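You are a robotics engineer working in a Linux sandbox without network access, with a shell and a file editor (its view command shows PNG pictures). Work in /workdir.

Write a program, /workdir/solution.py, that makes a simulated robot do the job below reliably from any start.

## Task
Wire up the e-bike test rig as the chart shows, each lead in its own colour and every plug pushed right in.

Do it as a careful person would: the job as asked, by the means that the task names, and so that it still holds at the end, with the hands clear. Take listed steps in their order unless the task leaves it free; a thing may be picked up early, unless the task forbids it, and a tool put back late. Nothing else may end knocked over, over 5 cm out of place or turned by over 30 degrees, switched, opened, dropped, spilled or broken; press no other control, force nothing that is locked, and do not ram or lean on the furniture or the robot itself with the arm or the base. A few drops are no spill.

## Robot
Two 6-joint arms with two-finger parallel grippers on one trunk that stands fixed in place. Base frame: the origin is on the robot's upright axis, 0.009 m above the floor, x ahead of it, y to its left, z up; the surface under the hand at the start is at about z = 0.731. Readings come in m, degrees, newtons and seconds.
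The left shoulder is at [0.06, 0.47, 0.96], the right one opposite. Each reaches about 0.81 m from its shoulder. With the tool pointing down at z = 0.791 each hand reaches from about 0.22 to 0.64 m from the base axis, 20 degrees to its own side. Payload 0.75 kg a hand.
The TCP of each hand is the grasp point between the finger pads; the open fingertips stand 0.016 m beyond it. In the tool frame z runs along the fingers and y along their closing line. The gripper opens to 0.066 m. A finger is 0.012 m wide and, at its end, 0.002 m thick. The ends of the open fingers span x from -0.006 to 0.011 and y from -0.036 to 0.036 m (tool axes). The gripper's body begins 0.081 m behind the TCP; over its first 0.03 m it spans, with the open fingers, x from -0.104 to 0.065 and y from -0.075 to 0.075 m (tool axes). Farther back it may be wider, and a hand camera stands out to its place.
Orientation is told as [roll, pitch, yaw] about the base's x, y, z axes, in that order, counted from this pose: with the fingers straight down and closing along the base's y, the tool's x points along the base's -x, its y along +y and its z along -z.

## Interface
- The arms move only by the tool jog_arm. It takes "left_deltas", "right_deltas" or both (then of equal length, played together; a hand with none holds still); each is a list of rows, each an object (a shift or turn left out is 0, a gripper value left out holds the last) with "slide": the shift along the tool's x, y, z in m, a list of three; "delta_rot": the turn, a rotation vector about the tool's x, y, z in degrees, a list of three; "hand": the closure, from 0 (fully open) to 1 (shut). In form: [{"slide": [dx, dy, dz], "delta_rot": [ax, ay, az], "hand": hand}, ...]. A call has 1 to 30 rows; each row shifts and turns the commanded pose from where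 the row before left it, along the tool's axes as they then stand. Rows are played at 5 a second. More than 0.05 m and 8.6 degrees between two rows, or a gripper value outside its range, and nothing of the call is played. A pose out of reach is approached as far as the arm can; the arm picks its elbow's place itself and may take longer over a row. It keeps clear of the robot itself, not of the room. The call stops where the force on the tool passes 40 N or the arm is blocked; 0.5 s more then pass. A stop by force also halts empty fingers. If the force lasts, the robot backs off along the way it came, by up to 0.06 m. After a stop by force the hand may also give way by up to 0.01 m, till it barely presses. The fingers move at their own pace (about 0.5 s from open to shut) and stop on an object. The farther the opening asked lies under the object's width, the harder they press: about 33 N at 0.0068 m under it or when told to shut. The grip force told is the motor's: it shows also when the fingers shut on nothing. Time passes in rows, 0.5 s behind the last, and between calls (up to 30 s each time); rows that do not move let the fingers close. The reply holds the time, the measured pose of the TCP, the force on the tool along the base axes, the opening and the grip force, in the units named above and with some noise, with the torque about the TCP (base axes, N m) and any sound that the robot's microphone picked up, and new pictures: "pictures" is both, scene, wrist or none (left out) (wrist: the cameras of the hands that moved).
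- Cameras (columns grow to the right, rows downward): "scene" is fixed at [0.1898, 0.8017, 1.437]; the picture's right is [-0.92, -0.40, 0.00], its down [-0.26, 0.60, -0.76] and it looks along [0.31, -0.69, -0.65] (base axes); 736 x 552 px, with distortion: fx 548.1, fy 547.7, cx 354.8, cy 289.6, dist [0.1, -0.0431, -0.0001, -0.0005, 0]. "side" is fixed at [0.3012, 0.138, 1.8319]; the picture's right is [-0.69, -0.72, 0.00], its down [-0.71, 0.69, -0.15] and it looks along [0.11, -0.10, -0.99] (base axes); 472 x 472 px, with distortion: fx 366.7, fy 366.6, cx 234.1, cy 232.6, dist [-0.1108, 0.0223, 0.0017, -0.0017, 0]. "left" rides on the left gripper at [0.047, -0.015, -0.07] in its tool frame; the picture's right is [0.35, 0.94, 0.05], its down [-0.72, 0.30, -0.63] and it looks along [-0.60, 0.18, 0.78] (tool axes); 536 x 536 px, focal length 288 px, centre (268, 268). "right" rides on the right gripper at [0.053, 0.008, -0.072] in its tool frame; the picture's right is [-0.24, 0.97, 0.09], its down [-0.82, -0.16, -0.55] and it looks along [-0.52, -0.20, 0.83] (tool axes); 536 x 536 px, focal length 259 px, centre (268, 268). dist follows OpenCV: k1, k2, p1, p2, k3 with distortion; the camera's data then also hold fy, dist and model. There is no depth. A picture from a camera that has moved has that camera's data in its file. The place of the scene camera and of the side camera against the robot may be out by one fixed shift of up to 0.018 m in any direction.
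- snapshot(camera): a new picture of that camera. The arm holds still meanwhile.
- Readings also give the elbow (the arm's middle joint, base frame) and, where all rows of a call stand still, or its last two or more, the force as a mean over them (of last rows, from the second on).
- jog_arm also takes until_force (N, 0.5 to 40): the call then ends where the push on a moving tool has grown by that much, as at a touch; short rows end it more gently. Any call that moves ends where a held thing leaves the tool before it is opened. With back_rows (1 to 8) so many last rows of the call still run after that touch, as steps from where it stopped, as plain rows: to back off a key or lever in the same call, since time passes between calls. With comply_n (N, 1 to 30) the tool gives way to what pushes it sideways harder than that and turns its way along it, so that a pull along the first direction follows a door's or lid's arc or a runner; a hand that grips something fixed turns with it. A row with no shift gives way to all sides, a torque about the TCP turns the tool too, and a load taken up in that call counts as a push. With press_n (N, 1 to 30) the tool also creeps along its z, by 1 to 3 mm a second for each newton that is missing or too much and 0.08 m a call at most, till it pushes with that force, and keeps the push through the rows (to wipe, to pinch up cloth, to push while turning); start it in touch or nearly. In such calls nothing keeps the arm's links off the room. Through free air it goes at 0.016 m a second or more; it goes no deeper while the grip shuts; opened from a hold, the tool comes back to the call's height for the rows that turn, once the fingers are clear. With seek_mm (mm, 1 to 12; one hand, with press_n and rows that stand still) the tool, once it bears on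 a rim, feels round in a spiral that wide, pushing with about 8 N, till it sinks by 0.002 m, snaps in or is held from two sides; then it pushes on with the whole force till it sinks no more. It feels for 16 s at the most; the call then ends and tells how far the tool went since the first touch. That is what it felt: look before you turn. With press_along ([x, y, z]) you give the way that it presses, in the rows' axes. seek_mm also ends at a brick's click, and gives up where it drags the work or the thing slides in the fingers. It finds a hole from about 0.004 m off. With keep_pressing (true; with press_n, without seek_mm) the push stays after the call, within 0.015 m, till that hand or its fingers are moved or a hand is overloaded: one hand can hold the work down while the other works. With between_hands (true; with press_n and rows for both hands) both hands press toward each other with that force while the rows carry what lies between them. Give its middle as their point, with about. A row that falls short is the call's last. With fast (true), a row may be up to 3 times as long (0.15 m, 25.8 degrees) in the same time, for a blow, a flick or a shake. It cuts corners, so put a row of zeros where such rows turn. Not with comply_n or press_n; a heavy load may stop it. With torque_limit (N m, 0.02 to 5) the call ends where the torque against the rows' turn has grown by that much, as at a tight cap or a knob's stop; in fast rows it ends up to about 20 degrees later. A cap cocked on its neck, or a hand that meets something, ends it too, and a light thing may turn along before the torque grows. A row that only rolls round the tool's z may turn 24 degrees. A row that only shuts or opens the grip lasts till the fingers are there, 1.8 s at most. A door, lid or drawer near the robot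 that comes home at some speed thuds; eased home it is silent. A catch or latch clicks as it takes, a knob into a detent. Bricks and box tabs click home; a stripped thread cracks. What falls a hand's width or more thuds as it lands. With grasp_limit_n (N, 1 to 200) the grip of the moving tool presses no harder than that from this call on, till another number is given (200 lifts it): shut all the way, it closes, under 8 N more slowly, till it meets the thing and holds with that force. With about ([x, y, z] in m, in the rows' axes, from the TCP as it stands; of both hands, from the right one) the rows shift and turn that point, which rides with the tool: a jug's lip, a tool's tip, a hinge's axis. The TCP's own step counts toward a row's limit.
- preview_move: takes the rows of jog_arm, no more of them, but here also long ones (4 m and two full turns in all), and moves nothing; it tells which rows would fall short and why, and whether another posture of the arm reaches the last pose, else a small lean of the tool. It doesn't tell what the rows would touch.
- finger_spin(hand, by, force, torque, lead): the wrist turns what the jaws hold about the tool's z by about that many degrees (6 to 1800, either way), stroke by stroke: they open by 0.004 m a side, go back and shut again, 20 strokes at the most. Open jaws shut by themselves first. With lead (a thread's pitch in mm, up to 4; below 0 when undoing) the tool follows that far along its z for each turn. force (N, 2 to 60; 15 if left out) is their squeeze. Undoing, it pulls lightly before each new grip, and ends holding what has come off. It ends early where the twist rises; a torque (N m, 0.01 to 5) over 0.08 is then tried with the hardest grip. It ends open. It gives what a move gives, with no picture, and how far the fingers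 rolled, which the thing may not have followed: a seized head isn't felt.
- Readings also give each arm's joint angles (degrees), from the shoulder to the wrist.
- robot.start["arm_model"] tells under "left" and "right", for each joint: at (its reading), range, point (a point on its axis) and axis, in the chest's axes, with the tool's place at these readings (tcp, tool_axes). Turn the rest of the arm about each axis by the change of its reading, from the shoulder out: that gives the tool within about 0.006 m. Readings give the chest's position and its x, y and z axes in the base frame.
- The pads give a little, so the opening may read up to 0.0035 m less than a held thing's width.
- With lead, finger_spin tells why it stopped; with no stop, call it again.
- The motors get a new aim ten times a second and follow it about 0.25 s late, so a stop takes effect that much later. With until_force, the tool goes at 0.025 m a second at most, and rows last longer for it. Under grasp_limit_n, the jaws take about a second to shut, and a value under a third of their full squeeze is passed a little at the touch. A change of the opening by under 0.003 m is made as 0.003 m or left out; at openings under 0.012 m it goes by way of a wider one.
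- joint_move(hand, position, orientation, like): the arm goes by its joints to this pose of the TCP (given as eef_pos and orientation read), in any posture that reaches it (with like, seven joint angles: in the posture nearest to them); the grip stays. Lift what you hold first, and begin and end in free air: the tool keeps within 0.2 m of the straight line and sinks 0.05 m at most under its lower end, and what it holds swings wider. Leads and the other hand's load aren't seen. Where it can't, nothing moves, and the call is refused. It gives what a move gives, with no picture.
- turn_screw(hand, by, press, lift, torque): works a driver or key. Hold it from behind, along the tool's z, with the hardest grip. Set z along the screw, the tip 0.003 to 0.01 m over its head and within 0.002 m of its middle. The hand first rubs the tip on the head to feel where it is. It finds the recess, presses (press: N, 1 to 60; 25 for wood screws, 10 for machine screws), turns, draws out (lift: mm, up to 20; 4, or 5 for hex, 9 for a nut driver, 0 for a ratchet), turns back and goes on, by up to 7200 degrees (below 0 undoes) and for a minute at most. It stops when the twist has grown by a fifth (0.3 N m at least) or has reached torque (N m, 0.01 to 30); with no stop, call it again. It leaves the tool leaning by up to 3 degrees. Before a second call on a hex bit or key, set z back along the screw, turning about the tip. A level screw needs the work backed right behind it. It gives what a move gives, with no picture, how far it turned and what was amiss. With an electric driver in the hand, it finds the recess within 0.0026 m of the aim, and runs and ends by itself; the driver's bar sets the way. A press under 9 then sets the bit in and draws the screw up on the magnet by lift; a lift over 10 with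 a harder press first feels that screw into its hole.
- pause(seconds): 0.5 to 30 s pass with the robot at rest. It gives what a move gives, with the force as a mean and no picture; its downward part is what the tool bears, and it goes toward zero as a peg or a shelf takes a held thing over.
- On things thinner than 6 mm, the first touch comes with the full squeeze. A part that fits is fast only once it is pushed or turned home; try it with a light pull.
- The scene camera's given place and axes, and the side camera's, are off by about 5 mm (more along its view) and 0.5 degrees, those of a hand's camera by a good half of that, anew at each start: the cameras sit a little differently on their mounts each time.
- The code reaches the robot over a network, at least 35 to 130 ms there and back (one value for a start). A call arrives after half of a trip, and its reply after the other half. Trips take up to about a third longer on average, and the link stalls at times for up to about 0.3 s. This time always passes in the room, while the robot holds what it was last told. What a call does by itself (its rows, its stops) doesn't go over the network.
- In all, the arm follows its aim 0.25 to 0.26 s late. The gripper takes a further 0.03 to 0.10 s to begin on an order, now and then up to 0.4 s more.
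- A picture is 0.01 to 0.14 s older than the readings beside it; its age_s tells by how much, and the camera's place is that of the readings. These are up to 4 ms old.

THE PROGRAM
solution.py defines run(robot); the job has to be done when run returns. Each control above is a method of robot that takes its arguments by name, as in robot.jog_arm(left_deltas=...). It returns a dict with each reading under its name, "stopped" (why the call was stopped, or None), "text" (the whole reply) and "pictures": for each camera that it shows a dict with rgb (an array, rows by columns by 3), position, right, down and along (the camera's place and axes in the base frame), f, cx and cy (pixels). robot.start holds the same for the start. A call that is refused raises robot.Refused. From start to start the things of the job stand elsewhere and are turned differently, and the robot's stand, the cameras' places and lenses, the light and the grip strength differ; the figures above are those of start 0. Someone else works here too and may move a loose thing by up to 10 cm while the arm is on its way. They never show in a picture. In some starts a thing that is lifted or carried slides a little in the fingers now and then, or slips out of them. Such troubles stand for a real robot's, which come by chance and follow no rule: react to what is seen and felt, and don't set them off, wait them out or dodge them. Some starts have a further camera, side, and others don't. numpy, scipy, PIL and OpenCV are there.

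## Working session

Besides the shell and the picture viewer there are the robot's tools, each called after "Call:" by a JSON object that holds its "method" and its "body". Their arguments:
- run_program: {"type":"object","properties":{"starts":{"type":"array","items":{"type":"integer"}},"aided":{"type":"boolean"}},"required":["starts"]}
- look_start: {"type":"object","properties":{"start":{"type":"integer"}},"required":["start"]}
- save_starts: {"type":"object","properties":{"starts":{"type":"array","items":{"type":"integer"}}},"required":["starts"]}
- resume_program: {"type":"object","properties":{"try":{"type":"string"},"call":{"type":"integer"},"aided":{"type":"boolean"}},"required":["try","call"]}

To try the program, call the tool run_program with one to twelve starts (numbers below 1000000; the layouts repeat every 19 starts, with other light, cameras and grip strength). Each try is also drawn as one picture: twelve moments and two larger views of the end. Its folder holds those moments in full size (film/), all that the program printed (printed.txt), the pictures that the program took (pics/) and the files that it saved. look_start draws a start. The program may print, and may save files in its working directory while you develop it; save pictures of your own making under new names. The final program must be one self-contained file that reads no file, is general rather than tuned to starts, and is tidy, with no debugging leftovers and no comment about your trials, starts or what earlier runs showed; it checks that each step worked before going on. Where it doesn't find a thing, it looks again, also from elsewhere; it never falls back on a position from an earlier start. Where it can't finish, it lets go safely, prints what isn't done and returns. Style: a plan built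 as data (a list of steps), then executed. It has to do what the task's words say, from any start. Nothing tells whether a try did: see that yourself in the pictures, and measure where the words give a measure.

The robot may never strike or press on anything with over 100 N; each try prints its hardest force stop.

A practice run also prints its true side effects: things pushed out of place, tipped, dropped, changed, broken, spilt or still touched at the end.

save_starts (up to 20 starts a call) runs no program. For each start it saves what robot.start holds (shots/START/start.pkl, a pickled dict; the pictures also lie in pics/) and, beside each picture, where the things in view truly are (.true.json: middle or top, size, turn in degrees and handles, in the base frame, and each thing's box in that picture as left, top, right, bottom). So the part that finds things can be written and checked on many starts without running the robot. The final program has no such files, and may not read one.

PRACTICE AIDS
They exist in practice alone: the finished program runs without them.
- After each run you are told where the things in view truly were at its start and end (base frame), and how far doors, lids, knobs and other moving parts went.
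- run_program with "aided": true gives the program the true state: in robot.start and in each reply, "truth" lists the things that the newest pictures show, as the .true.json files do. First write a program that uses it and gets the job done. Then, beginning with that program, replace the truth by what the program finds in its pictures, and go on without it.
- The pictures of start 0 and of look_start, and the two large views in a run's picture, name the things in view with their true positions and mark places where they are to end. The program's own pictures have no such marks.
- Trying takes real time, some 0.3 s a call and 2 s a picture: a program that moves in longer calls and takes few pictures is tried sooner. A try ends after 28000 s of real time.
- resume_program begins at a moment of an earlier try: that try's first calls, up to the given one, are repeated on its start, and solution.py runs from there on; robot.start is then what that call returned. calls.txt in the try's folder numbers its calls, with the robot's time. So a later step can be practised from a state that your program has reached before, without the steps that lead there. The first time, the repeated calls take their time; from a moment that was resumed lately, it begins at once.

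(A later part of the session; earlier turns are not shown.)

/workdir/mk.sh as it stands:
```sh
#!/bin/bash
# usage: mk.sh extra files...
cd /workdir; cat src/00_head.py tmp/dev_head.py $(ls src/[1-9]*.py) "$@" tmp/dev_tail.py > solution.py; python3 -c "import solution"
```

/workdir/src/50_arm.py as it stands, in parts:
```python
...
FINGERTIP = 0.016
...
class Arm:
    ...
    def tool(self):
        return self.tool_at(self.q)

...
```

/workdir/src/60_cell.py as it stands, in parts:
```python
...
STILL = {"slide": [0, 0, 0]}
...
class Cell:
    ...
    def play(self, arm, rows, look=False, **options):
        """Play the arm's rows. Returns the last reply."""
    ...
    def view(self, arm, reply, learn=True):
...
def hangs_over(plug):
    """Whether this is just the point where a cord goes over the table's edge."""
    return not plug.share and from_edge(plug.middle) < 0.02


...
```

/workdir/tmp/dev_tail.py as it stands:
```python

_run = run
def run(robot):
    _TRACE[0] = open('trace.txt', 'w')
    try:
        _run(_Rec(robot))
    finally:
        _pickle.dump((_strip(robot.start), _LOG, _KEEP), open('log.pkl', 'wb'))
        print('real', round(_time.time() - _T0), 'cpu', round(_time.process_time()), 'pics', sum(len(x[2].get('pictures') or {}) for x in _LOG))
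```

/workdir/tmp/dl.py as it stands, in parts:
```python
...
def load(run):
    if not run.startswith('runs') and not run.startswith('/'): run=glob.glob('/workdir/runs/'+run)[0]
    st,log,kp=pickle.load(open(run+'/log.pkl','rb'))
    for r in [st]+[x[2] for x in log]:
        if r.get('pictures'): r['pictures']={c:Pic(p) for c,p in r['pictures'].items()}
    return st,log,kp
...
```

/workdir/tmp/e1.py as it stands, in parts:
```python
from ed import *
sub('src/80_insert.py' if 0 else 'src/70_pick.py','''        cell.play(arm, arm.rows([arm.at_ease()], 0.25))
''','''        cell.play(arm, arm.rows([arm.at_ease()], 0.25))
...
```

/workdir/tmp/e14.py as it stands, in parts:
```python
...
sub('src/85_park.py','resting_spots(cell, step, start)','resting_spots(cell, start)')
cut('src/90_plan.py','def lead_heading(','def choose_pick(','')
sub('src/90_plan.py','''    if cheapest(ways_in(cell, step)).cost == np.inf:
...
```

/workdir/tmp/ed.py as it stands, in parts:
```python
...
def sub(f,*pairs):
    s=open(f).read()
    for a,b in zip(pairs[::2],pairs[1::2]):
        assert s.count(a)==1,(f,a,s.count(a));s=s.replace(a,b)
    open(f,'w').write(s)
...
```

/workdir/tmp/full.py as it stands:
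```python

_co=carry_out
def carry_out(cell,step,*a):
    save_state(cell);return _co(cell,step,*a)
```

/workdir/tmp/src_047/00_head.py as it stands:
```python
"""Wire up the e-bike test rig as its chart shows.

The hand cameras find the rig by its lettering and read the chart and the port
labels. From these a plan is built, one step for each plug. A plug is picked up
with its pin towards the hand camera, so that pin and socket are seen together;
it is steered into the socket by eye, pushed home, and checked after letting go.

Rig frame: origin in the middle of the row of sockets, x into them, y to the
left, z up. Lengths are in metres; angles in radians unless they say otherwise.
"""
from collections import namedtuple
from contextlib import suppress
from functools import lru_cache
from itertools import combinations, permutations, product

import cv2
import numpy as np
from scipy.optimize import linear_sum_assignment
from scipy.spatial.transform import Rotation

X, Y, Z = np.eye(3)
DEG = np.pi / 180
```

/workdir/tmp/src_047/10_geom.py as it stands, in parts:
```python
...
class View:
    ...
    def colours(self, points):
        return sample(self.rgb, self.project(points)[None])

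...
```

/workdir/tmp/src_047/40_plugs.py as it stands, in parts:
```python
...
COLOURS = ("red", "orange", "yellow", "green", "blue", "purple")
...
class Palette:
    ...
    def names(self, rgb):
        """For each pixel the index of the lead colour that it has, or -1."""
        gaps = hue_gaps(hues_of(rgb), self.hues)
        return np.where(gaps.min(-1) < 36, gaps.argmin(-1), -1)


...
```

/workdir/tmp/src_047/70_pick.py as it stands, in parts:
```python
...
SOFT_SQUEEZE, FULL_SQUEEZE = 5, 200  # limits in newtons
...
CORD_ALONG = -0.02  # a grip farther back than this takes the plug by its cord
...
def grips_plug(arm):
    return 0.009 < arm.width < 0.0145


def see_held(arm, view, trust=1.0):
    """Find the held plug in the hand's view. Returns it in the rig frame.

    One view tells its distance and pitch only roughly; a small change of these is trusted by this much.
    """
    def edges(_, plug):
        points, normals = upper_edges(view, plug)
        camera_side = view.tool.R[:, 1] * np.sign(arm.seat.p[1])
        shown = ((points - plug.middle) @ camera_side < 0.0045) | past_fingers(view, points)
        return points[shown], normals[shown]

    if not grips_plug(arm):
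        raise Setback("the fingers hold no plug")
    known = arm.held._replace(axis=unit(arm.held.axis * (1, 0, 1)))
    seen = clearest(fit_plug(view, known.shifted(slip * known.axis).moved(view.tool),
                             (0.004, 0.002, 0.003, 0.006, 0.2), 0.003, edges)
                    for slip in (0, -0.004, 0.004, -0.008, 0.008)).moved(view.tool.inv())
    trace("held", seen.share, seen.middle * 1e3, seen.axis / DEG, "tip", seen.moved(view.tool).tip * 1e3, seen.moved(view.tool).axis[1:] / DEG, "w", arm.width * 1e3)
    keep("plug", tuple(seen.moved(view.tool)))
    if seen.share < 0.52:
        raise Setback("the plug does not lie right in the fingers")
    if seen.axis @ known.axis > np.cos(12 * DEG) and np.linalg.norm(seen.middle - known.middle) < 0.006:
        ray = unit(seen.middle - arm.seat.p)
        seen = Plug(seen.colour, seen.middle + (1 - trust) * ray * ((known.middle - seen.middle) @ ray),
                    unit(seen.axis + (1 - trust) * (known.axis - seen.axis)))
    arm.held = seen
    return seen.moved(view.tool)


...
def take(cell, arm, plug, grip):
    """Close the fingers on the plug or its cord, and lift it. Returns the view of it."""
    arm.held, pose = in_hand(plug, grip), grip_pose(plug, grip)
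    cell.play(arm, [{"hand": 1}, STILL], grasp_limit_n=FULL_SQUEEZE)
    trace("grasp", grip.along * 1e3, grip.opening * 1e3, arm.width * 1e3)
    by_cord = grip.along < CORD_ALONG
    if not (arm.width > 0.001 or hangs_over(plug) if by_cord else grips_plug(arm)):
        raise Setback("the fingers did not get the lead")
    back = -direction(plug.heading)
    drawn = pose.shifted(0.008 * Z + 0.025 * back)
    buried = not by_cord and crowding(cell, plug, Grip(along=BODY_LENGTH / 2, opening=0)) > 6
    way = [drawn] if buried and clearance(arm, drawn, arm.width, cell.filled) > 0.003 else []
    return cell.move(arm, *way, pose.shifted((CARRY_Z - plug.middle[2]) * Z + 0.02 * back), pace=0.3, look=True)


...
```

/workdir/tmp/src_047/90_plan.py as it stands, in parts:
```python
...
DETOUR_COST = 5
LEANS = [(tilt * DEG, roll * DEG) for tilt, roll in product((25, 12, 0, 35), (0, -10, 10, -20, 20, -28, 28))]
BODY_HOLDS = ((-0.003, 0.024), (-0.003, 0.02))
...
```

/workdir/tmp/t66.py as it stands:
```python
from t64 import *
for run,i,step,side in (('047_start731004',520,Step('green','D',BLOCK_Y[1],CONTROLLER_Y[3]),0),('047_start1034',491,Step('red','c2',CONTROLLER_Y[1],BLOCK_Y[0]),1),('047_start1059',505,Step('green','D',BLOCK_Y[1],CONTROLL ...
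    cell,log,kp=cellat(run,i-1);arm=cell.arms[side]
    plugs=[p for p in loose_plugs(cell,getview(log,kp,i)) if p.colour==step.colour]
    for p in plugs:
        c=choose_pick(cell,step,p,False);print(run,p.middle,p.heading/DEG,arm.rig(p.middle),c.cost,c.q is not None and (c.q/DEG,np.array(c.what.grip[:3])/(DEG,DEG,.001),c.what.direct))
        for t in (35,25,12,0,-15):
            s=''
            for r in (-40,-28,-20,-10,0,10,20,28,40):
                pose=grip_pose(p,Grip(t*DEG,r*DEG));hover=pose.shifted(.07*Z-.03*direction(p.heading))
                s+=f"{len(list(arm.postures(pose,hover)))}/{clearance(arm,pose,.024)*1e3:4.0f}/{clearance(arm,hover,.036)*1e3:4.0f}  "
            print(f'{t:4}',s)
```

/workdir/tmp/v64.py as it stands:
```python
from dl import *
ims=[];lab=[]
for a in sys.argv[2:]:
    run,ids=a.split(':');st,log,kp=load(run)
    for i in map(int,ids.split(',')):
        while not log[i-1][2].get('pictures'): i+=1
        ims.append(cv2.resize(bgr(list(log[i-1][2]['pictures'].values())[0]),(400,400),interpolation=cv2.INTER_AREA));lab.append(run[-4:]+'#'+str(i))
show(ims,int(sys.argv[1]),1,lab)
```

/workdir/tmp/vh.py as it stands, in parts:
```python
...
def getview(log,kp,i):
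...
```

```bash
cd /workdir/tmp; python3 - <<'E'
from ed import *
sub('src/90_plan.py','product((25, 12, 0, 35),','product((25, 12, 0, 35, -15),')
E
cd ..; ./mk.sh tmp/full.py; cd tmp; python3 t66.py | grep 047; python3 v64.py 3 047_start1059:558,559,568 046_start1025:29,69,33
```

```text
047_start731004 [-0.254  0.285 -0.03 ] 84.52071384798539 [0.022 0.647 0.752] inf False
047_start731004 [-0.206  0.282 -0.03 ] 84.5625434603708 [0.055 0.681 0.752] 20.98502897029031 (array([ 88.575,   0.995, 140.366,  -2.954,  55.04 , 133.659]), array([-15.,  10.,  -3.]), False)
047_start1034 [-0.27  -0.368 -0.028] -78.45603659466623 [ 0.039 -0.722  0.755] 16.960267223909412 (array([ -78.785,    2.467,  138.746,  -19.941,   49.634, -128.191]), array([  0., -18.,   2.]), True)
047_start1034 [-0.224 -0.358 -0.027] -74.455375761648 [ 0.081 -0.742  0.756] 9.01155374937323 (array([ -82.544,   -1.005,  140.769,   -1.98 ,   38.298, -148.614]), array([0., 0., 2.]), True)
047_start1059 [-0.263  0.385 -0.034] 91.09517108834945 [-0.036  0.688  0.751] 20.619361694091808 (array([108.667,   3.999, 136.276,  -0.172,  58.321, 154.178]), array([-15.,  10.,  -3.]), False)
047_start1059 [-0.214  0.386 -0.034] 91.27735926377139 [-0.003  0.723  0.751] 11.26153664281426 (array([ 94.229,   0.816, 138.805,   7.065,  47.581, 135.537]), array([0., 9., 2.]), True)
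```

View /workdir/tmp/m.jpg

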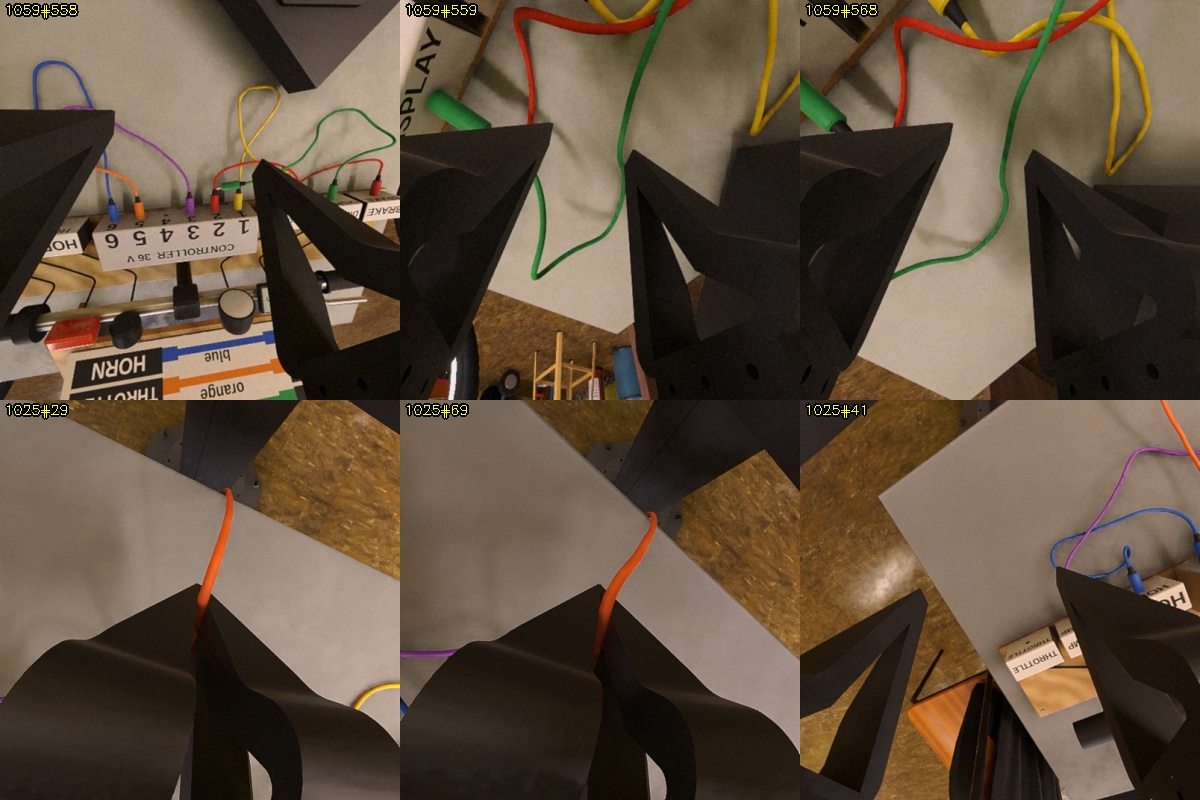

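```bash
cd /workdir/tmp; python3 - <<'E'
from ed import *
sub('src/70_pick.py','''    cell.play(arm, [{"hand": 1}, STILL], grasp_limit_n=FULL_SQUEEZE)
''','''    by_cord = grip.along < CORD_ALONG
    reply = cell.play(arm, [{"hand": 1}, STILL], look=by_cord, grasp_limit_n=FULL_SQUEEZE)
''','''    by_cord = grip.along < CORD_ALONG
    if not (arm.width > 0.001 or hangs_over(plug) if by_cord else grips_plug(arm)):''',
'''    if not (grips_cord(arm, cell.view(arm, reply, learn=False)) if by_cord else grips_plug(arm)):''',
'''def see_held(''','''def grips_cord(arm, view):
    """A cord high up between the fingers does not keep them apart, but it is seen in front of them."""
    backs, asides = np.array(list(product(np.linspace(0.006, 0.03, 13), (-0.002, 0, 0.002)))).T
    slit = view.tool(np.c_[0.008 + 0.25 * backs, asides, FINGERTIP - backs])
    return arm.width > 0.001 or np.sum(view.palette.names(view.colours(slit)) == COLOURS.index(arm.held.colour)) > 1


def see_held(''')
E
cd ..; ./mk.sh tmp/full.py; cd tmp; python3 - <<'E'
from vh import *
st,log,kp=load('046_start1025')
for i in (29,69):
    v=getview(log,kp,i)
    backs, asides = np.array(list(product(np.linspace(0.006, 0.03, 13), (-0.002, 0, 0.002)))).T
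    print(v.palette.names(v.colours(v.tool(np.c_[0.008 + 0.25 * backs, asides, FINGERTIP - backs]))).reshape(13,3).T)
E
python3 t53.py 40 | tail -40
```

```text
[[-1 -1 -1 -1  1  1  1  1  1  1  1  1  1]
 [ 1  1  1  1  1  1  1  1  1  1  1 -1 -1]
 [ 1  1  1  1  1  1 -1 -1 -1 -1 -1 -1 -1]]
[[-1 -1 -1 -1 -1 -1 -1 -1 -1  1  1  1  1]
 [-1 -1 -1 -1  1  1  1  1  1  1  1  1  1]
 [ 1  1  1  1  1  1  1  1  1  1  1 -1 -1]]
0.66 8 [  0.48  -0.6  -39.18] 0.355 [1034]
0.645 5 [ 0.45  0.64 43.91] -0.355 [1050, 100002]
0.627 17 [ 0.41  0.66 49.69] -0.355 [731004]
0.625 14 [ 0.42  0.61 45.44] -0.355 [1059]
0.76 11 [ 0.66  0.36 -0.54] -0.355 [1037]
0.756 13 [ 0.65 -0.27 -2.  ] 0.27 [13, 146]
0.752 1 [0.63 0.24 7.45] -0.27 [20, 305]
0.746 16 [ 0.64 -0.27 -1.31] 0.27 [16, 100013, 731003]
0.735 0 [ 0.67  0.41 -1.63] -0.355 [38, 114, 152, 171, 1007, 2014, 731006]
0.732 17 [ 0.64 -0.19  4.64] 0.185 [2012]
0.729 9 [ 0.62 -0.3  -5.51] 0.27 [28, 1035]
0.727 7 [0.62 0.16 2.06] -0.185 [2002]
0.718 14 [0.63 0.13 0.48] -0.1 [1002, 100011]
0.715 4 [ 0.63 -0.24  0.25] 0.27 [1030, 2018]
0.714 13 [ 0.67  0.43 -2.  ] -0.355 [32, 1001]
0.707 15 [ 0.64 -0.22  6.07] 0.185 [34, 2010]
0.701 18 [ 0.59 -0.19  1.46] 0.185 [303]
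0.701 10 [ 0.62 -0.24  3.54] 0.27 [10, 29]
0.696 6 [0.57 0.1  2.04] -0.1 [6, 25, 310, 1013, 1032, 1051, 2001]
0.696 8 [ 0.62 -0.15  5.82] 0.185 [1015, 731014]
0.686 3 [ 0.58 -0.09  5.27] 0.1 [3, 307, 1010, 1029, 2017, 100000]
0.683 15 [0.56 0.02 6.07] -0.02 [15, 300, 1022, 1041, 100012, 731002]
0.68 1 [0.56 0.03 7.43] -0.02 [1, 39, 1008]
0.678 2 [ 0.6   0.22 -6.02] -0.185 [100018, 731008]
0.678 6 [0.57 0.3  2.06] -0.27 [100003, 731012]
0.677 10 [0.54 0.1  3.4 ] -0.1 [314, 1017, 1036, 1055, 2005, 100007, 731016]
0.677 0 [ 0.56  0.11 -1.69] -0.1 [0, 57, 76, 190, 304, 1026, 1045, 100016]
0.675 9 [ 0.54 -0.1  -5.46] 0.1 [313, 1016, 1054, 2004, 100006, 731015]
0.675 9 [ 0.56  0.1  -5.58] -0.1 [9]
0.674 13 [ 0.55 -0.07 -1.94] 0.06 [1020]
0.674 0 [ 0.55 -0.09 -1.62] 0.1 [19, 95, 133, 209]
0.674 13 [ 0.55  0.03 -1.9 ] -0.02 [51, 89, 127, 165, 184, 222, 317, 2008, 100010, 731000]
0.67 5 [ 0.57  0.13 -1.05] -0.1 [5, 24, 309, 1012, 1031, 2000, 2019, 731011]
0.667 16 [ 0.54  0.03 -1.31] -0.02 [35, 301, 1042]
0.664 16 [ 0.54 -0.07 -1.27] 0.06 [1004, 1023, 2011]
0.663 7 [0.53 0.06 2.14] -0.06 [1014, 1033]
0.662 14 [ 0.53 -0.02  0.42] 0.02 [14, 33, 318, 1021, 1040, 2009, 731001]
0.661 4 [0.53 0.06 0.32] -0.06 [23, 1011, 100001, 731010]
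0.661 13 [ 0.56  0.13 -1.9 ] -0.1 [70, 108, 203, 241, 1039, 1058]
54 199 12
```

```bash
cd /workdir; ./mk.sh tmp/full.py; cp -r src tmp/src_048
```

```text
(no output)
```

Call:
{"method": "run_program", "body": {"starts": [1034,1059,731004,100002,3000,3001,3002,3003,3004,3005,3006,3007]}}

```text
start 1034: the program ran to its end; ended at 958 s after 639 calls; force stops 0; side effects: none; picture: runs/048_start1034/film.png
truly, at the start (base frame, m): yellow lead middle [0.407, -0.615, 0.751]; yellow plug middle [0.434, -0.509, 0.753], turned 171.0 degrees; yellow plug middle [0.482, -0.511, 0.753], turned 177.0 degrees; red lead middle [0.121, -0.624, 0.75]; red plug middle [0.043, -0.722, 0.753], turned 152.0 degrees; red plug middle [0.086, -0.744, 0.753], turned 152.0 degrees; purple lead middle [0.352, -0.676, 0.75]; purple plug middle [0.259, -0.76, 0.753], turned -36.0 degrees; purple plug middle [0.297, -0.789, 0.753], turned 143.0 degrees; green lead middle [0.41, -0.331, 0.75]; green plug middle [0.482, -0.229, 0.753], turned -45.0 degrees; green plug middle [0.516, -0.263, 0.753], turned -46.0 degrees; orange lead middle [0.259, -0.599, 0.75]; orange plug middle [0.256, -0.474, 0.753], turned -9.0 degrees; orange plug middle [0.304, -0.483, 0.753], turned 170.0 degrees; blue lead middle [0.616, -0.385, 0.75]
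truly, at the end (base frame, m): yellow lead middle [0.472, -0.43, 0.759]; yellow plug middle [0.538, -0.52, 0.78], turned -26.0 degrees; yellow plug middle [0.591, -0.455, 0.781], turned -15.0 degrees; red lead middle [0.551, -0.393, 0.772]; red plug middle [0.698, -0.323, 0.781], turned -126.0 degrees; red plug middle [0.513, -0.551, 0.781], turned 49.0 degrees; purple lead middle [0.321, -0.635, 0.763]; purple plug middle [0.305, -0.808, 0.781], turned -153.0 degrees; purple plug middle [0.487, -0.583, 0.781], turned 55.0 degrees; green lead middle [0.497, -0.455, 0.77]; green plug middle [0.462, -0.613, 0.781], turned 144.0 degrees; green plug middle [0.645, -0.389, 0.781], turned -120.0 degrees; orange lead middle [0.274, -0.702, 0.77]; orange plug middle [0.251, -0.873, 0.782], turned -128.0 degrees; orange plug middle [0.437, -0.645, 0.781], turned -130.0 degrees; blue lead middle [0.299, -0.625, 0.762]
12 of 12 plugs are right in.
real 1369 cpu 64 pics 122

start 1059: the program ran to its end; ended at 1013 s after 693 calls; force stops 1, the hardest at 40 N; side effects: none; picture: runs/048_start1059/film.png
truly, at the start (base frame, m): yellow lead middle [0.417, 0.379, 0.757]; yellow plug middle [0.342, 0.479, 0.757], turned -134.0 degrees; yellow plug middle [0.395, 0.504, 0.756], turned -156.0 degrees; red lead middle [0.415, 0.358, 0.756]; red plug middle [0.445, 0.237, 0.756], turned -152.0 degrees; red plug middle [0.498, 0.262, 0.756], turned -147.0 degrees; purple lead middle [0.473, 0.337, 0.754]; purple plug middle [0.582, 0.267, 0.756], turned -112.0 degrees; purple plug middle [0.599, 0.335, 0.756], turned -104.0 degrees; green lead middle [0.073, 0.619, 0.752]; green plug middle [-0.033, 0.686, 0.756], turned 48.0 degrees; green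 plug middle [0.0, 0.721, 0.756], turned 47.0 degrees; orange lead middle [0.324, 0.446, 0.753]; orange plug middle [0.236, 0.535, 0.756], turned -146.0 degrees; orange plug middle [0.276, 0.56, 0.756], turned -146.0 degrees; blue lead middle [0.206, 0.736, 0.752]
truly, at the end (base frame, m): yellow lead middle [0.236, 0.616, 0.765]; yellow plug middle [0.281, 0.721, 0.784], turned 138.0 degrees; yellow plug middle [0.341, 0.661, 0.783], turned 131.0 degrees; red lead middle [0.206, 0.668, 0.776]; red plug middle [0.161, 0.841, 0.784], turned -42.0 degrees; red plug middle [0.369, 0.633, 0.783], turned 130.0 degrees; purple lead middle [0.433, 0.434, 0.762]; purple plug middle [0.397, 0.599, 0.774], turned 95.0 degrees; purple plug middle [0.603, 0.4, 0.783], turned 134.0 degrees; green lead middle [0.279, 0.655, 0.793]; green plug middle [0.426, 0.576, 0.784], turned -44.0 degrees; green plug middle [0.221, 0.781, 0.784], turned -66.0 degrees; orange lead middle [0.492, 0.378, 0.769]; orange plug middle [0.455, 0.548, 0.784], turned -139.0 degrees; orange plug middle [0.663, 0.34, 0.784], turned -50.0 degrees; blue lead middle [0.424, 0.41, 0.762]
Not done: purple lead to controller 3 (no hand can take the plug where it lies).
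11 of 12 plugs are right in.
real 1523 cpu 84 pics 163

start 731004: the program ran to its end; ended at 846 s after 570 calls; force stops 0; side effects: none; picture: runs/048_start731004/film.png
truly, at the start (base frame, m): yellow lead middle [0.456, 0.557, 0.749]; yellow plug middle [0.338, 0.571, 0.752], turned 81.0 degrees; yellow plug middle [0.346, 0.618, 0.752], turned -100.0 degrees; red lead middle [0.379, 0.34, 0.749]; red plug middle [0.488, 0.281, 0.752], turned -108.0 degrees; red plug middle [0.503, 0.327, 0.752], turned -108.0 degrees; purple lead middle [0.525, 0.408, 0.749]; purple plug middle [0.65, 0.361, 0.752], turned 75.0 degrees; purple plug middle [0.641, 0.411, 0.752], turned 75.0 degrees; green lead middle [0.129, 0.576, 0.749]; green plug middle [0.026, 0.646, 0.752], turned -136.0 degrees; green plug middle [0.06, 0.681, 0.752], turned -136.0 degrees; orange lead middle [0.336, 0.478, 0.749]; orange plug middle [0.219, 0.484, 0.752], turned 72.0 degrees; orange plug middle [0.217, 0.535, 0.753], turned -143.0 degrees; blue lead middle [0.169, 0.784, 0.749]
truly, at the end (base frame, m): yellow lead middle [0.227, 0.652, 0.758]; yellow plug middle [0.321, 0.714, 0.779], turned 126.0 degrees; yellow plug middle [0.255, 0.768, 0.78], turned 140.0 degrees; red lead middle [0.195, 0.729, 0.769]; red plug middle [0.124, 0.876, 0.78], turned 140.0 degrees; red plug middle [0.352, 0.689, 0.78], turned -41.0 degrees; purple lead middle [0.449, 0.516, 0.765]; purple plug middle [0.383, 0.663, 0.78], turned -36.0 degrees; purple plug middle [0.606, 0.479, 0.78], turned -45.0 degrees; green lead middle [0.239, 0.67, 0.781]; green plug middle [0.19, 0.822, 0.78], turned -39.0 degrees; green plug middle [0.414, 0.638, 0.78], turned 139.0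 degrees; orange lead middle [0.499, 0.445, 0.766]; orange plug middle [0.445, 0.612, 0.779], turned 79.0 degrees; orange plug middle [0.672, 0.425, 0.78], turned -81.0 degrees; blue lead middle [0.432, 0.467, 0.761]
12 of 12 plugs are right in.
real 1247 cpu 58 pics 111

start 100002: the program ran to its end; ended at 812 s after 527 calls; force stops 0; side effects: none; picture: runs/048_start100002/film.png
truly, at the start (base frame, m): yellow lead middle [0.43, 0.58, 0.753]; yellow plug middle [0.325, 0.648, 0.756], turned 47.0 degrees; yellow plug middle [0.358, 0.683, 0.756], turned -134.0 degrees; red lead middle [0.453, 0.27, 0.753]; red plug middle [0.545, 0.186, 0.756], turned 59.0 degrees; red plug middle [0.57, 0.227, 0.756], turned -123.0 degrees; purple lead middle [0.557, 0.437, 0.753]; purple plug middle [0.601, 0.32, 0.756], turned 32.0 degrees; purple plug middle [0.642, 0.345, 0.756], turned -148.0 degrees; green lead middle [0.199, 0.618, 0.753]; green plug middle [0.09, 0.679, 0.756], turned 52.0 degrees; green plug middle [0.121, 0.716, 0.756], turned 50.0 degrees; orange lead middle [0.342, 0.451, 0.753]; orange plug middle [0.223, 0.489, 0.756], turned 62.0 degrees; orange plug middle [0.246, 0.531, 0.756], turned -120.0 degrees; blue lead middle [0.143, 0.714, 0.753]
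truly, at the end (base frame, m): yellow lead middle [0.26, 0.648, 0.764]; yellow plug middle [0.366, 0.699, 0.784], turned 130.0 degrees; yellow plug middle [0.307, 0.76, 0.784], turned 137.0 degrees; red lead middle [0.239, 0.726, 0.776]; red plug middle [0.188, 0.882, 0.784], turned 122.0 degrees; red plug middle [0.394, 0.671, 0.784], turned -36.0 degrees; purple lead middle [0.455, 0.472, 0.765]; purple plug middle [0.624, 0.435, 0.784], turned -80.0 degrees; purple plug middle [0.422, 0.642, 0.784], turned 129.0 degrees; green lead middle [0.296, 0.665, 0.775]; green plug middle [0.45, 0.614, 0.784], turned 149.0 degrees; green plug middle [0.248, 0.82, 0.784], turned -47.0 degrees; orange lead middle [0.532, 0.43, 0.774]; orange plug middle [0.684, 0.374, 0.784], turned -97.0 degrees; orange plug middle [0.478, 0.584, 0.784], turned 147.0 degrees; blue lead middle [0.45, 0.451, 0.768]
12 of 12 plugs are right in.
real 1113 cpu 59 pics 104

start 3000: the program ran to its end; ended at 1204 s after 915 calls; force stops 0; side effects: none; picture: runs/048_start3000/film.png
truly, at the start (base frame, m): yellow lead middle [0.482, -0.102, 0.748]; yellow plug middle [0.408, -0.009, 0.751], turned 36.0 degrees; yellow plug middle [0.447, 0.019, 0.751], turned -145.0 degrees; red lead middle [0.274, -0.201, 0.748]; red plug middle [0.309, -0.321, 0.751], turned -153.0 degrees; red plug middle [0.352, -0.298, 0.751], turned -153.0 degrees; purple lead middle [0.425, -0.257, 0.748]; purple plug middle [0.48, -0.378, 0.751], turned 30.0 degrees; purple plug middle [0.509, -0.336, 0.751], turned 30.0 degrees; green lead middle [0.264, 0.143, 0.748]; green plug middle [0.241, 0.265, 0.751], turned 179.0 degrees; green plug middle [0.289, 0.266, 0.751], turned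 179.0 degrees; orange lead middle [0.341, -0.073, 0.748]; orange plug middle [0.262, 0.014, 0.751], turned 26.0 degrees; orange plug middle [0.297, 0.052, 0.751], turned 172.0 degrees; blue lead middle [0.44, 0.261, 0.748]
truly, at the end (base frame, m): yellow lead middle [0.384, 0.129, 0.769]; yellow plug middle [0.497, 0.104, 0.779], turned 97.0 degrees; yellow plug middle [0.489, 0.189, 0.779], turned 96.0 degrees; red lead middle [0.401, 0.202, 0.771]; red plug middle [0.473, 0.358, 0.779], turned -84.0 degrees; red plug middle [0.501, 0.065, 0.779], turned -86.0 degrees; purple lead middle [0.429, -0.135, 0.761]; purple plug middle [0.533, -0.264, 0.779], turned -125.0 degrees; purple plug middle [0.505, 0.025, 0.779], turned 97.0 degrees; green lead middle [0.405, 0.118, 0.777]; green plug middle [0.509, -0.015, 0.779], turned -84.0 degrees; green plug middle [0.481, 0.273, 0.779], turned -99.0 degrees; orange lead middle [0.435, -0.212, 0.765]; orange plug middle [0.541, -0.349, 0.78], turned -81.0 degrees; orange plug middle [0.513, -0.055, 0.779], turned -83.0 degrees; blue lead middle [0.401, -0.145, 0.76]
12 of 12 plugs are right in.
real 1639 cpu 68 pics 150

start 3001: the program ran to its end; ended at 891 s after 579 calls; force stops 0; side effects: none; picture: runs/048_start3001/film.png
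truly, at the start (base frame, m): yellow lead middle [0.412, -0.215, 0.754]; yellow plug middle [0.447, -0.097, 0.755], turned 151.0 degrees; yellow plug middle [0.49, -0.118, 0.755], turned 152.0 degrees; red lead middle [0.402, -0.353, 0.752]; red plug middle [0.345, -0.464, 0.755], turned -16.0 degrees; red plug middle [0.391, -0.477, 0.755], turned 163.0 degrees; purple lead middle [0.433, -0.466, 0.752]; purple plug middle [0.409, -0.592, 0.755], turned 12.0 degrees; purple plug middle [0.456, -0.582, 0.755], turned -168.0 degrees; green lead middle [0.458, -0.021, 0.752]; green plug middle [0.474, 0.087, 0.755], turned -176.0 degrees; green plug middle [0.522, 0.091, 0.755], turned 4.0 degrees; orange lead middle [0.322, -0.349, 0.752]; orange plug middle [0.324, -0.224, 0.755], turned -12.0 degrees; orange plug middle [0.371, -0.234, 0.755], turned 164.0 degrees; blue lead middle [0.412, 0.045, 0.752]
truly, at the end (base frame, m): yellow lead middle [0.458, -0.055, 0.763]; yellow plug middle [0.577, -0.013, 0.783], turned 89.0 degrees; yellow plug middle [0.577, -0.097, 0.783], turned 54.0 degrees; red lead middle [0.482, 0.009, 0.769]; red plug middle [0.577, -0.137, 0.783], turned -70.0 degrees; red plug middle [0.576, 0.158, 0.783], turned 52.0 degrees; purple lead middle [0.487, -0.32, 0.777]; purple plug middle [0.577, -0.178, 0.783], turned 176.0 degrees; purple plug middle [0.579, -0.467, 0.783], turned 94.0 degrees; green lead middle [0.484, -0.063, 0.771]; green plug middle [0.576, 0.072, 0.783], turned -87.0 degrees; green plug middle [0.578, -0.217, 0.783], turned 89.0 degrees; orange lead middle [0.491, -0.407, 0.776]; orange plug middle [0.58, -0.552, 0.783], turned -90.0 degrees; orange plug middle [0.578, -0.258, 0.783], turned 107.0 degrees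; blue lead middle [0.469, -0.37, 0.775]
12 of 12 plugs are right in.
real 1213 cpu 57 pics 103

start 3002: the program ran to its end; ended at 813 s after 550 calls; force stops 1, the hardest at 44 N; side effects: none; picture: runs/048_start3002/film.png
truly, at the start (base frame, m): yellow lead middle [0.545, 0.291, 0.763]; yellow plug middle [0.55, 0.417, 0.753], turned -4.0 degrees; yellow plug middle [0.598, 0.398, 0.753], turned -26.0 degrees; red lead middle [0.49, 0.181, 0.751]; red plug middle [0.419, 0.075, 0.753], turned 156.0 degrees; red plug middle [0.464, 0.063, 0.753], turned 158.0 degrees; purple lead middle [0.531, 0.13, 0.752]; purple plug middle [0.499, 0.01, 0.753], turned 173.0 degrees; purple plug middle [0.548, 0.005, 0.753], turned -1.0 degrees; green lead middle [0.392, 0.614, 0.746]; green plug middle [0.432, 0.733, 0.753], turned -30.0 degrees; green plug middle [0.473, 0.709, 0.753], turned -30.0 degrees; orange lead middle [0.405, 0.398, 0.75]; orange plug middle [0.42, 0.522, 0.753], turned -18.0 degrees; orange plug middle [0.465, 0.507, 0.753], turned -14.0 degrees; blue lead middle [0.557, 0.637, 0.75]
truly, at the end (base frame, m): yellow lead middle [0.556, 0.515, 0.759]; yellow plug middle [0.669, 0.582, 0.781], turned -93.0 degrees; yellow plug middle [0.665, 0.497, 0.781], turned -93.0 degrees; red lead middle [0.602, 0.608, 0.767]; red plug middle [0.677, 0.751, 0.781], turned -79.0 degrees; red plug middle [0.663, 0.458, 0.781], turned 82.0 degrees; purple lead middle [0.585, 0.275, 0.766]; purple plug middle [0.661, 0.417, 0.782], turned -79.0 degrees; purple plug middle [0.648, 0.127, 0.781], turned 90.0 degrees; green lead middle [0.575, 0.524, 0.77]; green plug middle [0.66, 0.377, 0.781], turned -93.0 degrees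; green plug middle [0.673, 0.666, 0.781], turned -94.0 degrees; orange lead middle [0.558, 0.194, 0.762]; orange plug middle [0.658, 0.337, 0.781], turned 89.0 degrees; orange plug middle [0.644, 0.043, 0.781], turned -91.0 degrees; blue lead middle [0.633, 0.211, 0.769]
12 of 12 plugs are right in.
real 1135 cpu 51 pics 104

start 3003: the program ran to its end; ended at 1006 s after 728 calls; force stops 0; side effects: none; picture: runs/048_start3003/film.png
truly, at the start (base frame, m): yellow lead middle [0.378, -0.033, 0.747]; yellow plug middle [0.386, 0.088, 0.745], turned -12.0 degrees; yellow plug middle [0.433, 0.078, 0.745], turned -12.0 degrees; red lead middle [0.409, -0.111, 0.743]; red plug middle [0.4, -0.226, 0.745], turned -161.0 degrees; red plug middle [0.451, -0.236, 0.745], turned -170.0 degrees; purple lead middle [0.434, -0.277, 0.745]; purple plug middle [0.443, -0.4, 0.745], turned 16.0 degrees; purple plug middle [0.49, -0.388, 0.745], turned 15.0 degrees; green lead middle [0.322, 0.267, 0.742]; green plug middle [0.249, 0.369, 0.745], turned 26.0 degrees; green plug middle [0.293, 0.389, 0.745], turned 25.0 degrees; orange lead middle [0.405, -0.114, 0.743]; orange plug middle [0.326, -0.012, 0.745], turned 25.0 degrees; orange plug middle [0.372, 0.003, 0.745], turned -155.0 degrees; blue lead middle [0.431, 0.253, 0.742]
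truly, at the end (base frame, m): yellow lead middle [0.419, 0.139, 0.755]; yellow plug middle [0.528, 0.121, 0.772], turned -69.0 degrees; yellow plug middle [0.518, 0.205, 0.773], turned 87.0 degrees; red lead middle [0.447, 0.224, 0.769]; red plug middle [0.497, 0.374, 0.773], turned 100.0 degrees; red plug middle [0.533, 0.081, 0.773], turned -83.0 degrees; purple lead middle [0.474, -0.106, 0.77]; purple plug middle [0.573, -0.246, 0.773], turned -83.0 degrees; purple plug middle [0.538, 0.041, 0.773], turned 98.0 degrees; green lead middle [0.452, 0.137, 0.766]; green plug middle [0.508, 0.289, 0.773], turned 177.0 degrees; orange lead middle [0.478, -0.197, 0.765]; orange plug middle [0.583, -0.331, 0.774], turned 96.0 degrees; orange plug middle [0.547, -0.038, 0.774], turned -72.0 degrees; blue lead middle [0.445, -0.149, 0.761]; blue plug middle [0.562, -0.162, 0.773], turned -83.0 degrees
12 of 12 plugs are right in.
real 1859 cpu 65 pics 126

start 3004: the program ran to its end; ended at 877 s after 572 calls; force stops 0; side effects: none; picture: runs/048_start3004/film.png
truly, at the start (base frame, m): yellow lead middle [0.388, 0.015, 0.748]; yellow plug middle [0.459, 0.119, 0.75], turned -55.0 degrees; yellow plug middle [0.492, 0.084, 0.75], turned -47.0 degrees; red lead middle [0.375, -0.072, 0.747]; red plug middle [0.286, -0.157, 0.75], turned -37.0 degrees; red plug middle [0.321, -0.187, 0.75], turned -35.0 degrees; purple lead middle [0.437, -0.167, 0.747]; purple plug middle [0.373, -0.274, 0.75], turned -19.0 degrees; purple plug middle [0.418, -0.29, 0.75], turned 160.0 degrees; green lead middle [0.373, 0.372, 0.747]; green plug middle [0.345, 0.494, 0.75], turned 4.0 degrees; green plug middle [0.393, 0.495, 0.75], turned 2.0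 degrees; orange lead middle [0.454, 0.156, 0.747]; orange plug middle [0.446, 0.281, 0.75], turned -21.0 degrees; orange plug middle [0.494, 0.275, 0.75], turned 173.0 degrees; blue lead middle [0.437, 0.289, 0.753]
truly, at the end (base frame, m): yellow lead middle [0.436, 0.216, 0.776]; yellow plug middle [0.537, 0.17, 0.778], turned -97.0 degrees; yellow plug middle [0.547, 0.255, 0.778], turned -97.0 degrees; red lead middle [0.455, 0.285, 0.762]; red plug middle [0.532, 0.131, 0.778], turned 81.0 degrees; red plug middle [0.566, 0.423, 0.778], turned -94.0 degrees; purple lead middle [0.437, -0.048, 0.771]; purple plug middle [0.494, -0.197, 0.778], turned -7.0 degrees; green lead middle [0.442, 0.2, 0.781]; green plug middle [0.556, 0.339, 0.778], turned 85.0 degrees; green plug middle [0.523, 0.051, 0.778], turned -147.0 degrees; orange lead middle [0.436, -0.128, 0.762]; orange plug middle [0.485, -0.281, 0.778], turned -117.0 degrees; orange plug middle [0.519, 0.011, 0.778], turned -93.0 degrees; blue lead middle [0.431, -0.058, 0.776]; blue plug middle [0.504, -0.113, 0.777], turned -96.0 degrees
12 of 12 plugs are right in.
real 1297 cpu 56 pics 113

start 3005: the program ran to its end; ended at 890 s after 629 calls; force stops 0; side effects: none; picture: runs/048_start3005/film.png
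truly, at the start (base frame, m): yellow lead middle [0.509, -0.092, 0.748]; yellow plug middle [0.446, 0.017, 0.752], turned 24.0 degrees; yellow plug middle [0.492, 0.03, 0.752], turned -161.0 degrees; red lead middle [0.376, -0.261, 0.749]; red plug middle [0.374, -0.387, 0.752], turned 13.0 degrees; red plug middle [0.418, -0.377, 0.752], turned -99.0 degrees; purple lead middle [0.524, -0.224, 0.749]; purple plug middle [0.519, -0.36, 0.752], turned -178.0 degrees; purple plug middle [0.577, -0.327, 0.752], turned -172.0 degrees; green lead middle [0.375, 0.045, 0.748]; green plug middle [0.362, 0.17, 0.752], turned -2.0 degrees; green plug middle [0.409, 0.166, 0.752], turned -4.0 degrees; orange lead middle [0.4, -0.206, 0.749]; orange plug middle [0.347, -0.093, 0.752], turned -91.0 degrees; orange plug middle [0.393, -0.081, 0.752], turned -166.0 degrees; blue lead middle [0.493, 0.153, 0.748]
truly, at the end (base frame, m): yellow lead middle [0.432, 0.031, 0.767]; yellow plug middle [0.548, 0.004, 0.779], turned 93.0 degrees; yellow plug middle [0.54, 0.088, 0.779], turned 95.0 degrees; red lead middle [0.444, 0.103, 0.764]; red plug middle [0.551, -0.036, 0.779], turned -64.0 degrees; red plug middle [0.525, 0.257, 0.779], turned 100.0 degrees; purple lead middle [0.472, -0.228, 0.764]; purple plug middle [0.581, -0.364, 0.779], turned 103.0 degrees; purple plug middle [0.555, -0.077, 0.779], turned -146.0 degrees; green lead middle [0.45, 0.021, 0.764]; green plug middle [0.532, 0.173, 0.779], turned 79.0 degrees; green plug middle [0.558, -0.116, 0.78], turned -116.0 degrees; orange lead middle [0.512, -0.319, 0.776]; orange plug middle [0.588, -0.449, 0.78], turned -84.0 degrees; orange plug middle [0.562, -0.156, 0.779], turned 95.0 degrees; blue lead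 middle [0.458, -0.249, 0.762]
12 of 12 plugs are right in.
real 1332 cpu 58 pics 112

start 3006: the program ran to its end; ended at 805 s after 557 calls; force stops 0; side effects: none; picture: runs/048_start3006/film.png
truly, at the start (base frame, m): yellow lead middle [0.407, 0.157, 0.746]; yellow plug middle [0.442, 0.277, 0.749], turned 153.0 degrees; yellow plug middle [0.484, 0.255, 0.749], turned 151.0 degrees; red lead middle [0.283, -0.033, 0.747]; red plug middle [0.311, -0.154, 0.749], turned -156.0 degrees; red plug middle [0.354, -0.137, 0.749], turned -156.0 degrees; purple lead middle [0.483, -0.116, 0.746]; purple plug middle [0.422, -0.225, 0.749], turned -19.0 degrees; purple plug middle [0.467, -0.241, 0.749], turned 161.0 degrees; green lead middle [0.268, 0.378, 0.746]; green plug middle [0.28, 0.503, 0.749], turned -16.0 degrees; green plug middle [0.326, 0.489, 0.749], turned -16.0 degrees; orange lead middle [0.263, 0.101, 0.747]; orange plug middle [0.291, 0.223, 0.749], turned 157.0 degrees; orange plug middle [0.335, 0.203, 0.749], turned 157.0 degrees; blue lead middle [0.374, 0.299, 0.746]
truly, at the end (base frame, m): yellow lead middle [0.406, 0.296, 0.757]; yellow plug middle [0.517, 0.26, 0.777], turned 83.0 degrees; yellow plug middle [0.518, 0.344, 0.777], turned 93.0 degrees; red lead middle [0.424, 0.367, 0.76]; red plug middle [0.517, 0.22, 0.777], turned 77.0 degrees; red plug middle [0.518, 0.514, 0.777], turned 91.0 degrees; purple lead middle [0.422, 0.034, 0.76]; purple plug middle [0.517, -0.11, 0.777], turned 96.0 degrees; purple plug middle [0.518, 0.179, 0.777], turned 92.0 degrees; green lead middle [0.444, 0.284, 0.77]; green plug middle [0.518, 0.14, 0.777], turned 90.0 degrees; green plug middle [0.518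, 0.429, 0.777], turned 95.0 degrees; orange lead middle [0.447, -0.048, 0.771]; orange plug middle [0.517, 0.099, 0.778], turned 43.0 degrees; blue lead middle [0.416, 0.03, 0.755]; blue plug middle [0.517, -0.025, 0.777], turned 103.0 degrees
12 of 12 plugs are right in.
real 1080 cpu 55 pics 105

start 3007: the program ran to its end; ended at 887 s after 567 calls; force stops 0; side effects: none; picture: runs/048_start3007/film.png
truly, at the start (base frame, m): yellow lead middle [0.514, 0.109, 0.738]; yellow plug middle [0.488, 0.231, 0.742], turned 2.0 degrees; yellow plug middle [0.536, 0.232, 0.742], turned -179.0 degrees; red lead middle [0.312, -0.127, 0.738]; red plug middle [0.317, -0.252, 0.742], turned 14.0 degrees; red plug middle [0.364, -0.24, 0.742], turned -168.0 degrees; purple lead middle [0.503, -0.083, 0.738]; purple plug middle [0.451, -0.197, 0.742], turned -13.0 degrees; purple plug middle [0.498, -0.208, 0.742], turned 167.0 degrees; green lead middle [0.378, 0.298, 0.738]; green plug middle [0.344, 0.419, 0.742], turned 7.0 degrees; green plug middle [0.392, 0.423, 0.742], turned 5.0 degrees; orange lead middle [0.361, 0.08, 0.738]; orange plug middle [0.303, 0.191, 0.742], turned 17.0 degrees; orange plug middle [0.35, 0.204, 0.742], turned -165.0 degrees; blue lead middle [0.406, 0.406, 0.739]
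truly, at the end (base frame, m): yellow lead middle [0.442, 0.274, 0.749]; yellow plug middle [0.553, 0.238, 0.769], turned 41.0 degrees; yellow plug middle [0.554, 0.323, 0.769], turned 84.0 degrees; red lead middle [0.483, 0.346, 0.76]; red plug middle [0.556, 0.493, 0.77], turned -81.0 degrees; red plug middle [0.553, 0.199, 0.769], turned 84.0 degrees; purple lead middle [0.456, 0.014, 0.749]; purple plug middle [0.549, -0.132, 0.769], turned 135.0 degrees; purple plug middle [0.552, 0.158, 0.769], turned -108.0 degrees; green lead middle [0.48, 0.264, 0.759]; green plug middle [0.552, 0.118, 0.769], turned 51.0 degrees; green plug middle [0.555, 0.408, 0.769], turned 89.0 degrees; orange lead middle [0.456, -0.069, 0.751]; orange plug middle [0.551, 0.077, 0.769], turned 10.0 degrees; orange plug middle [0.548, -0.217, 0.769], turned 98.0 degrees; blue lead middle [0.437, 0.001, 0.751]
12 of 12 plugs are right in.
real 1181 cpu 56 pics 110
```

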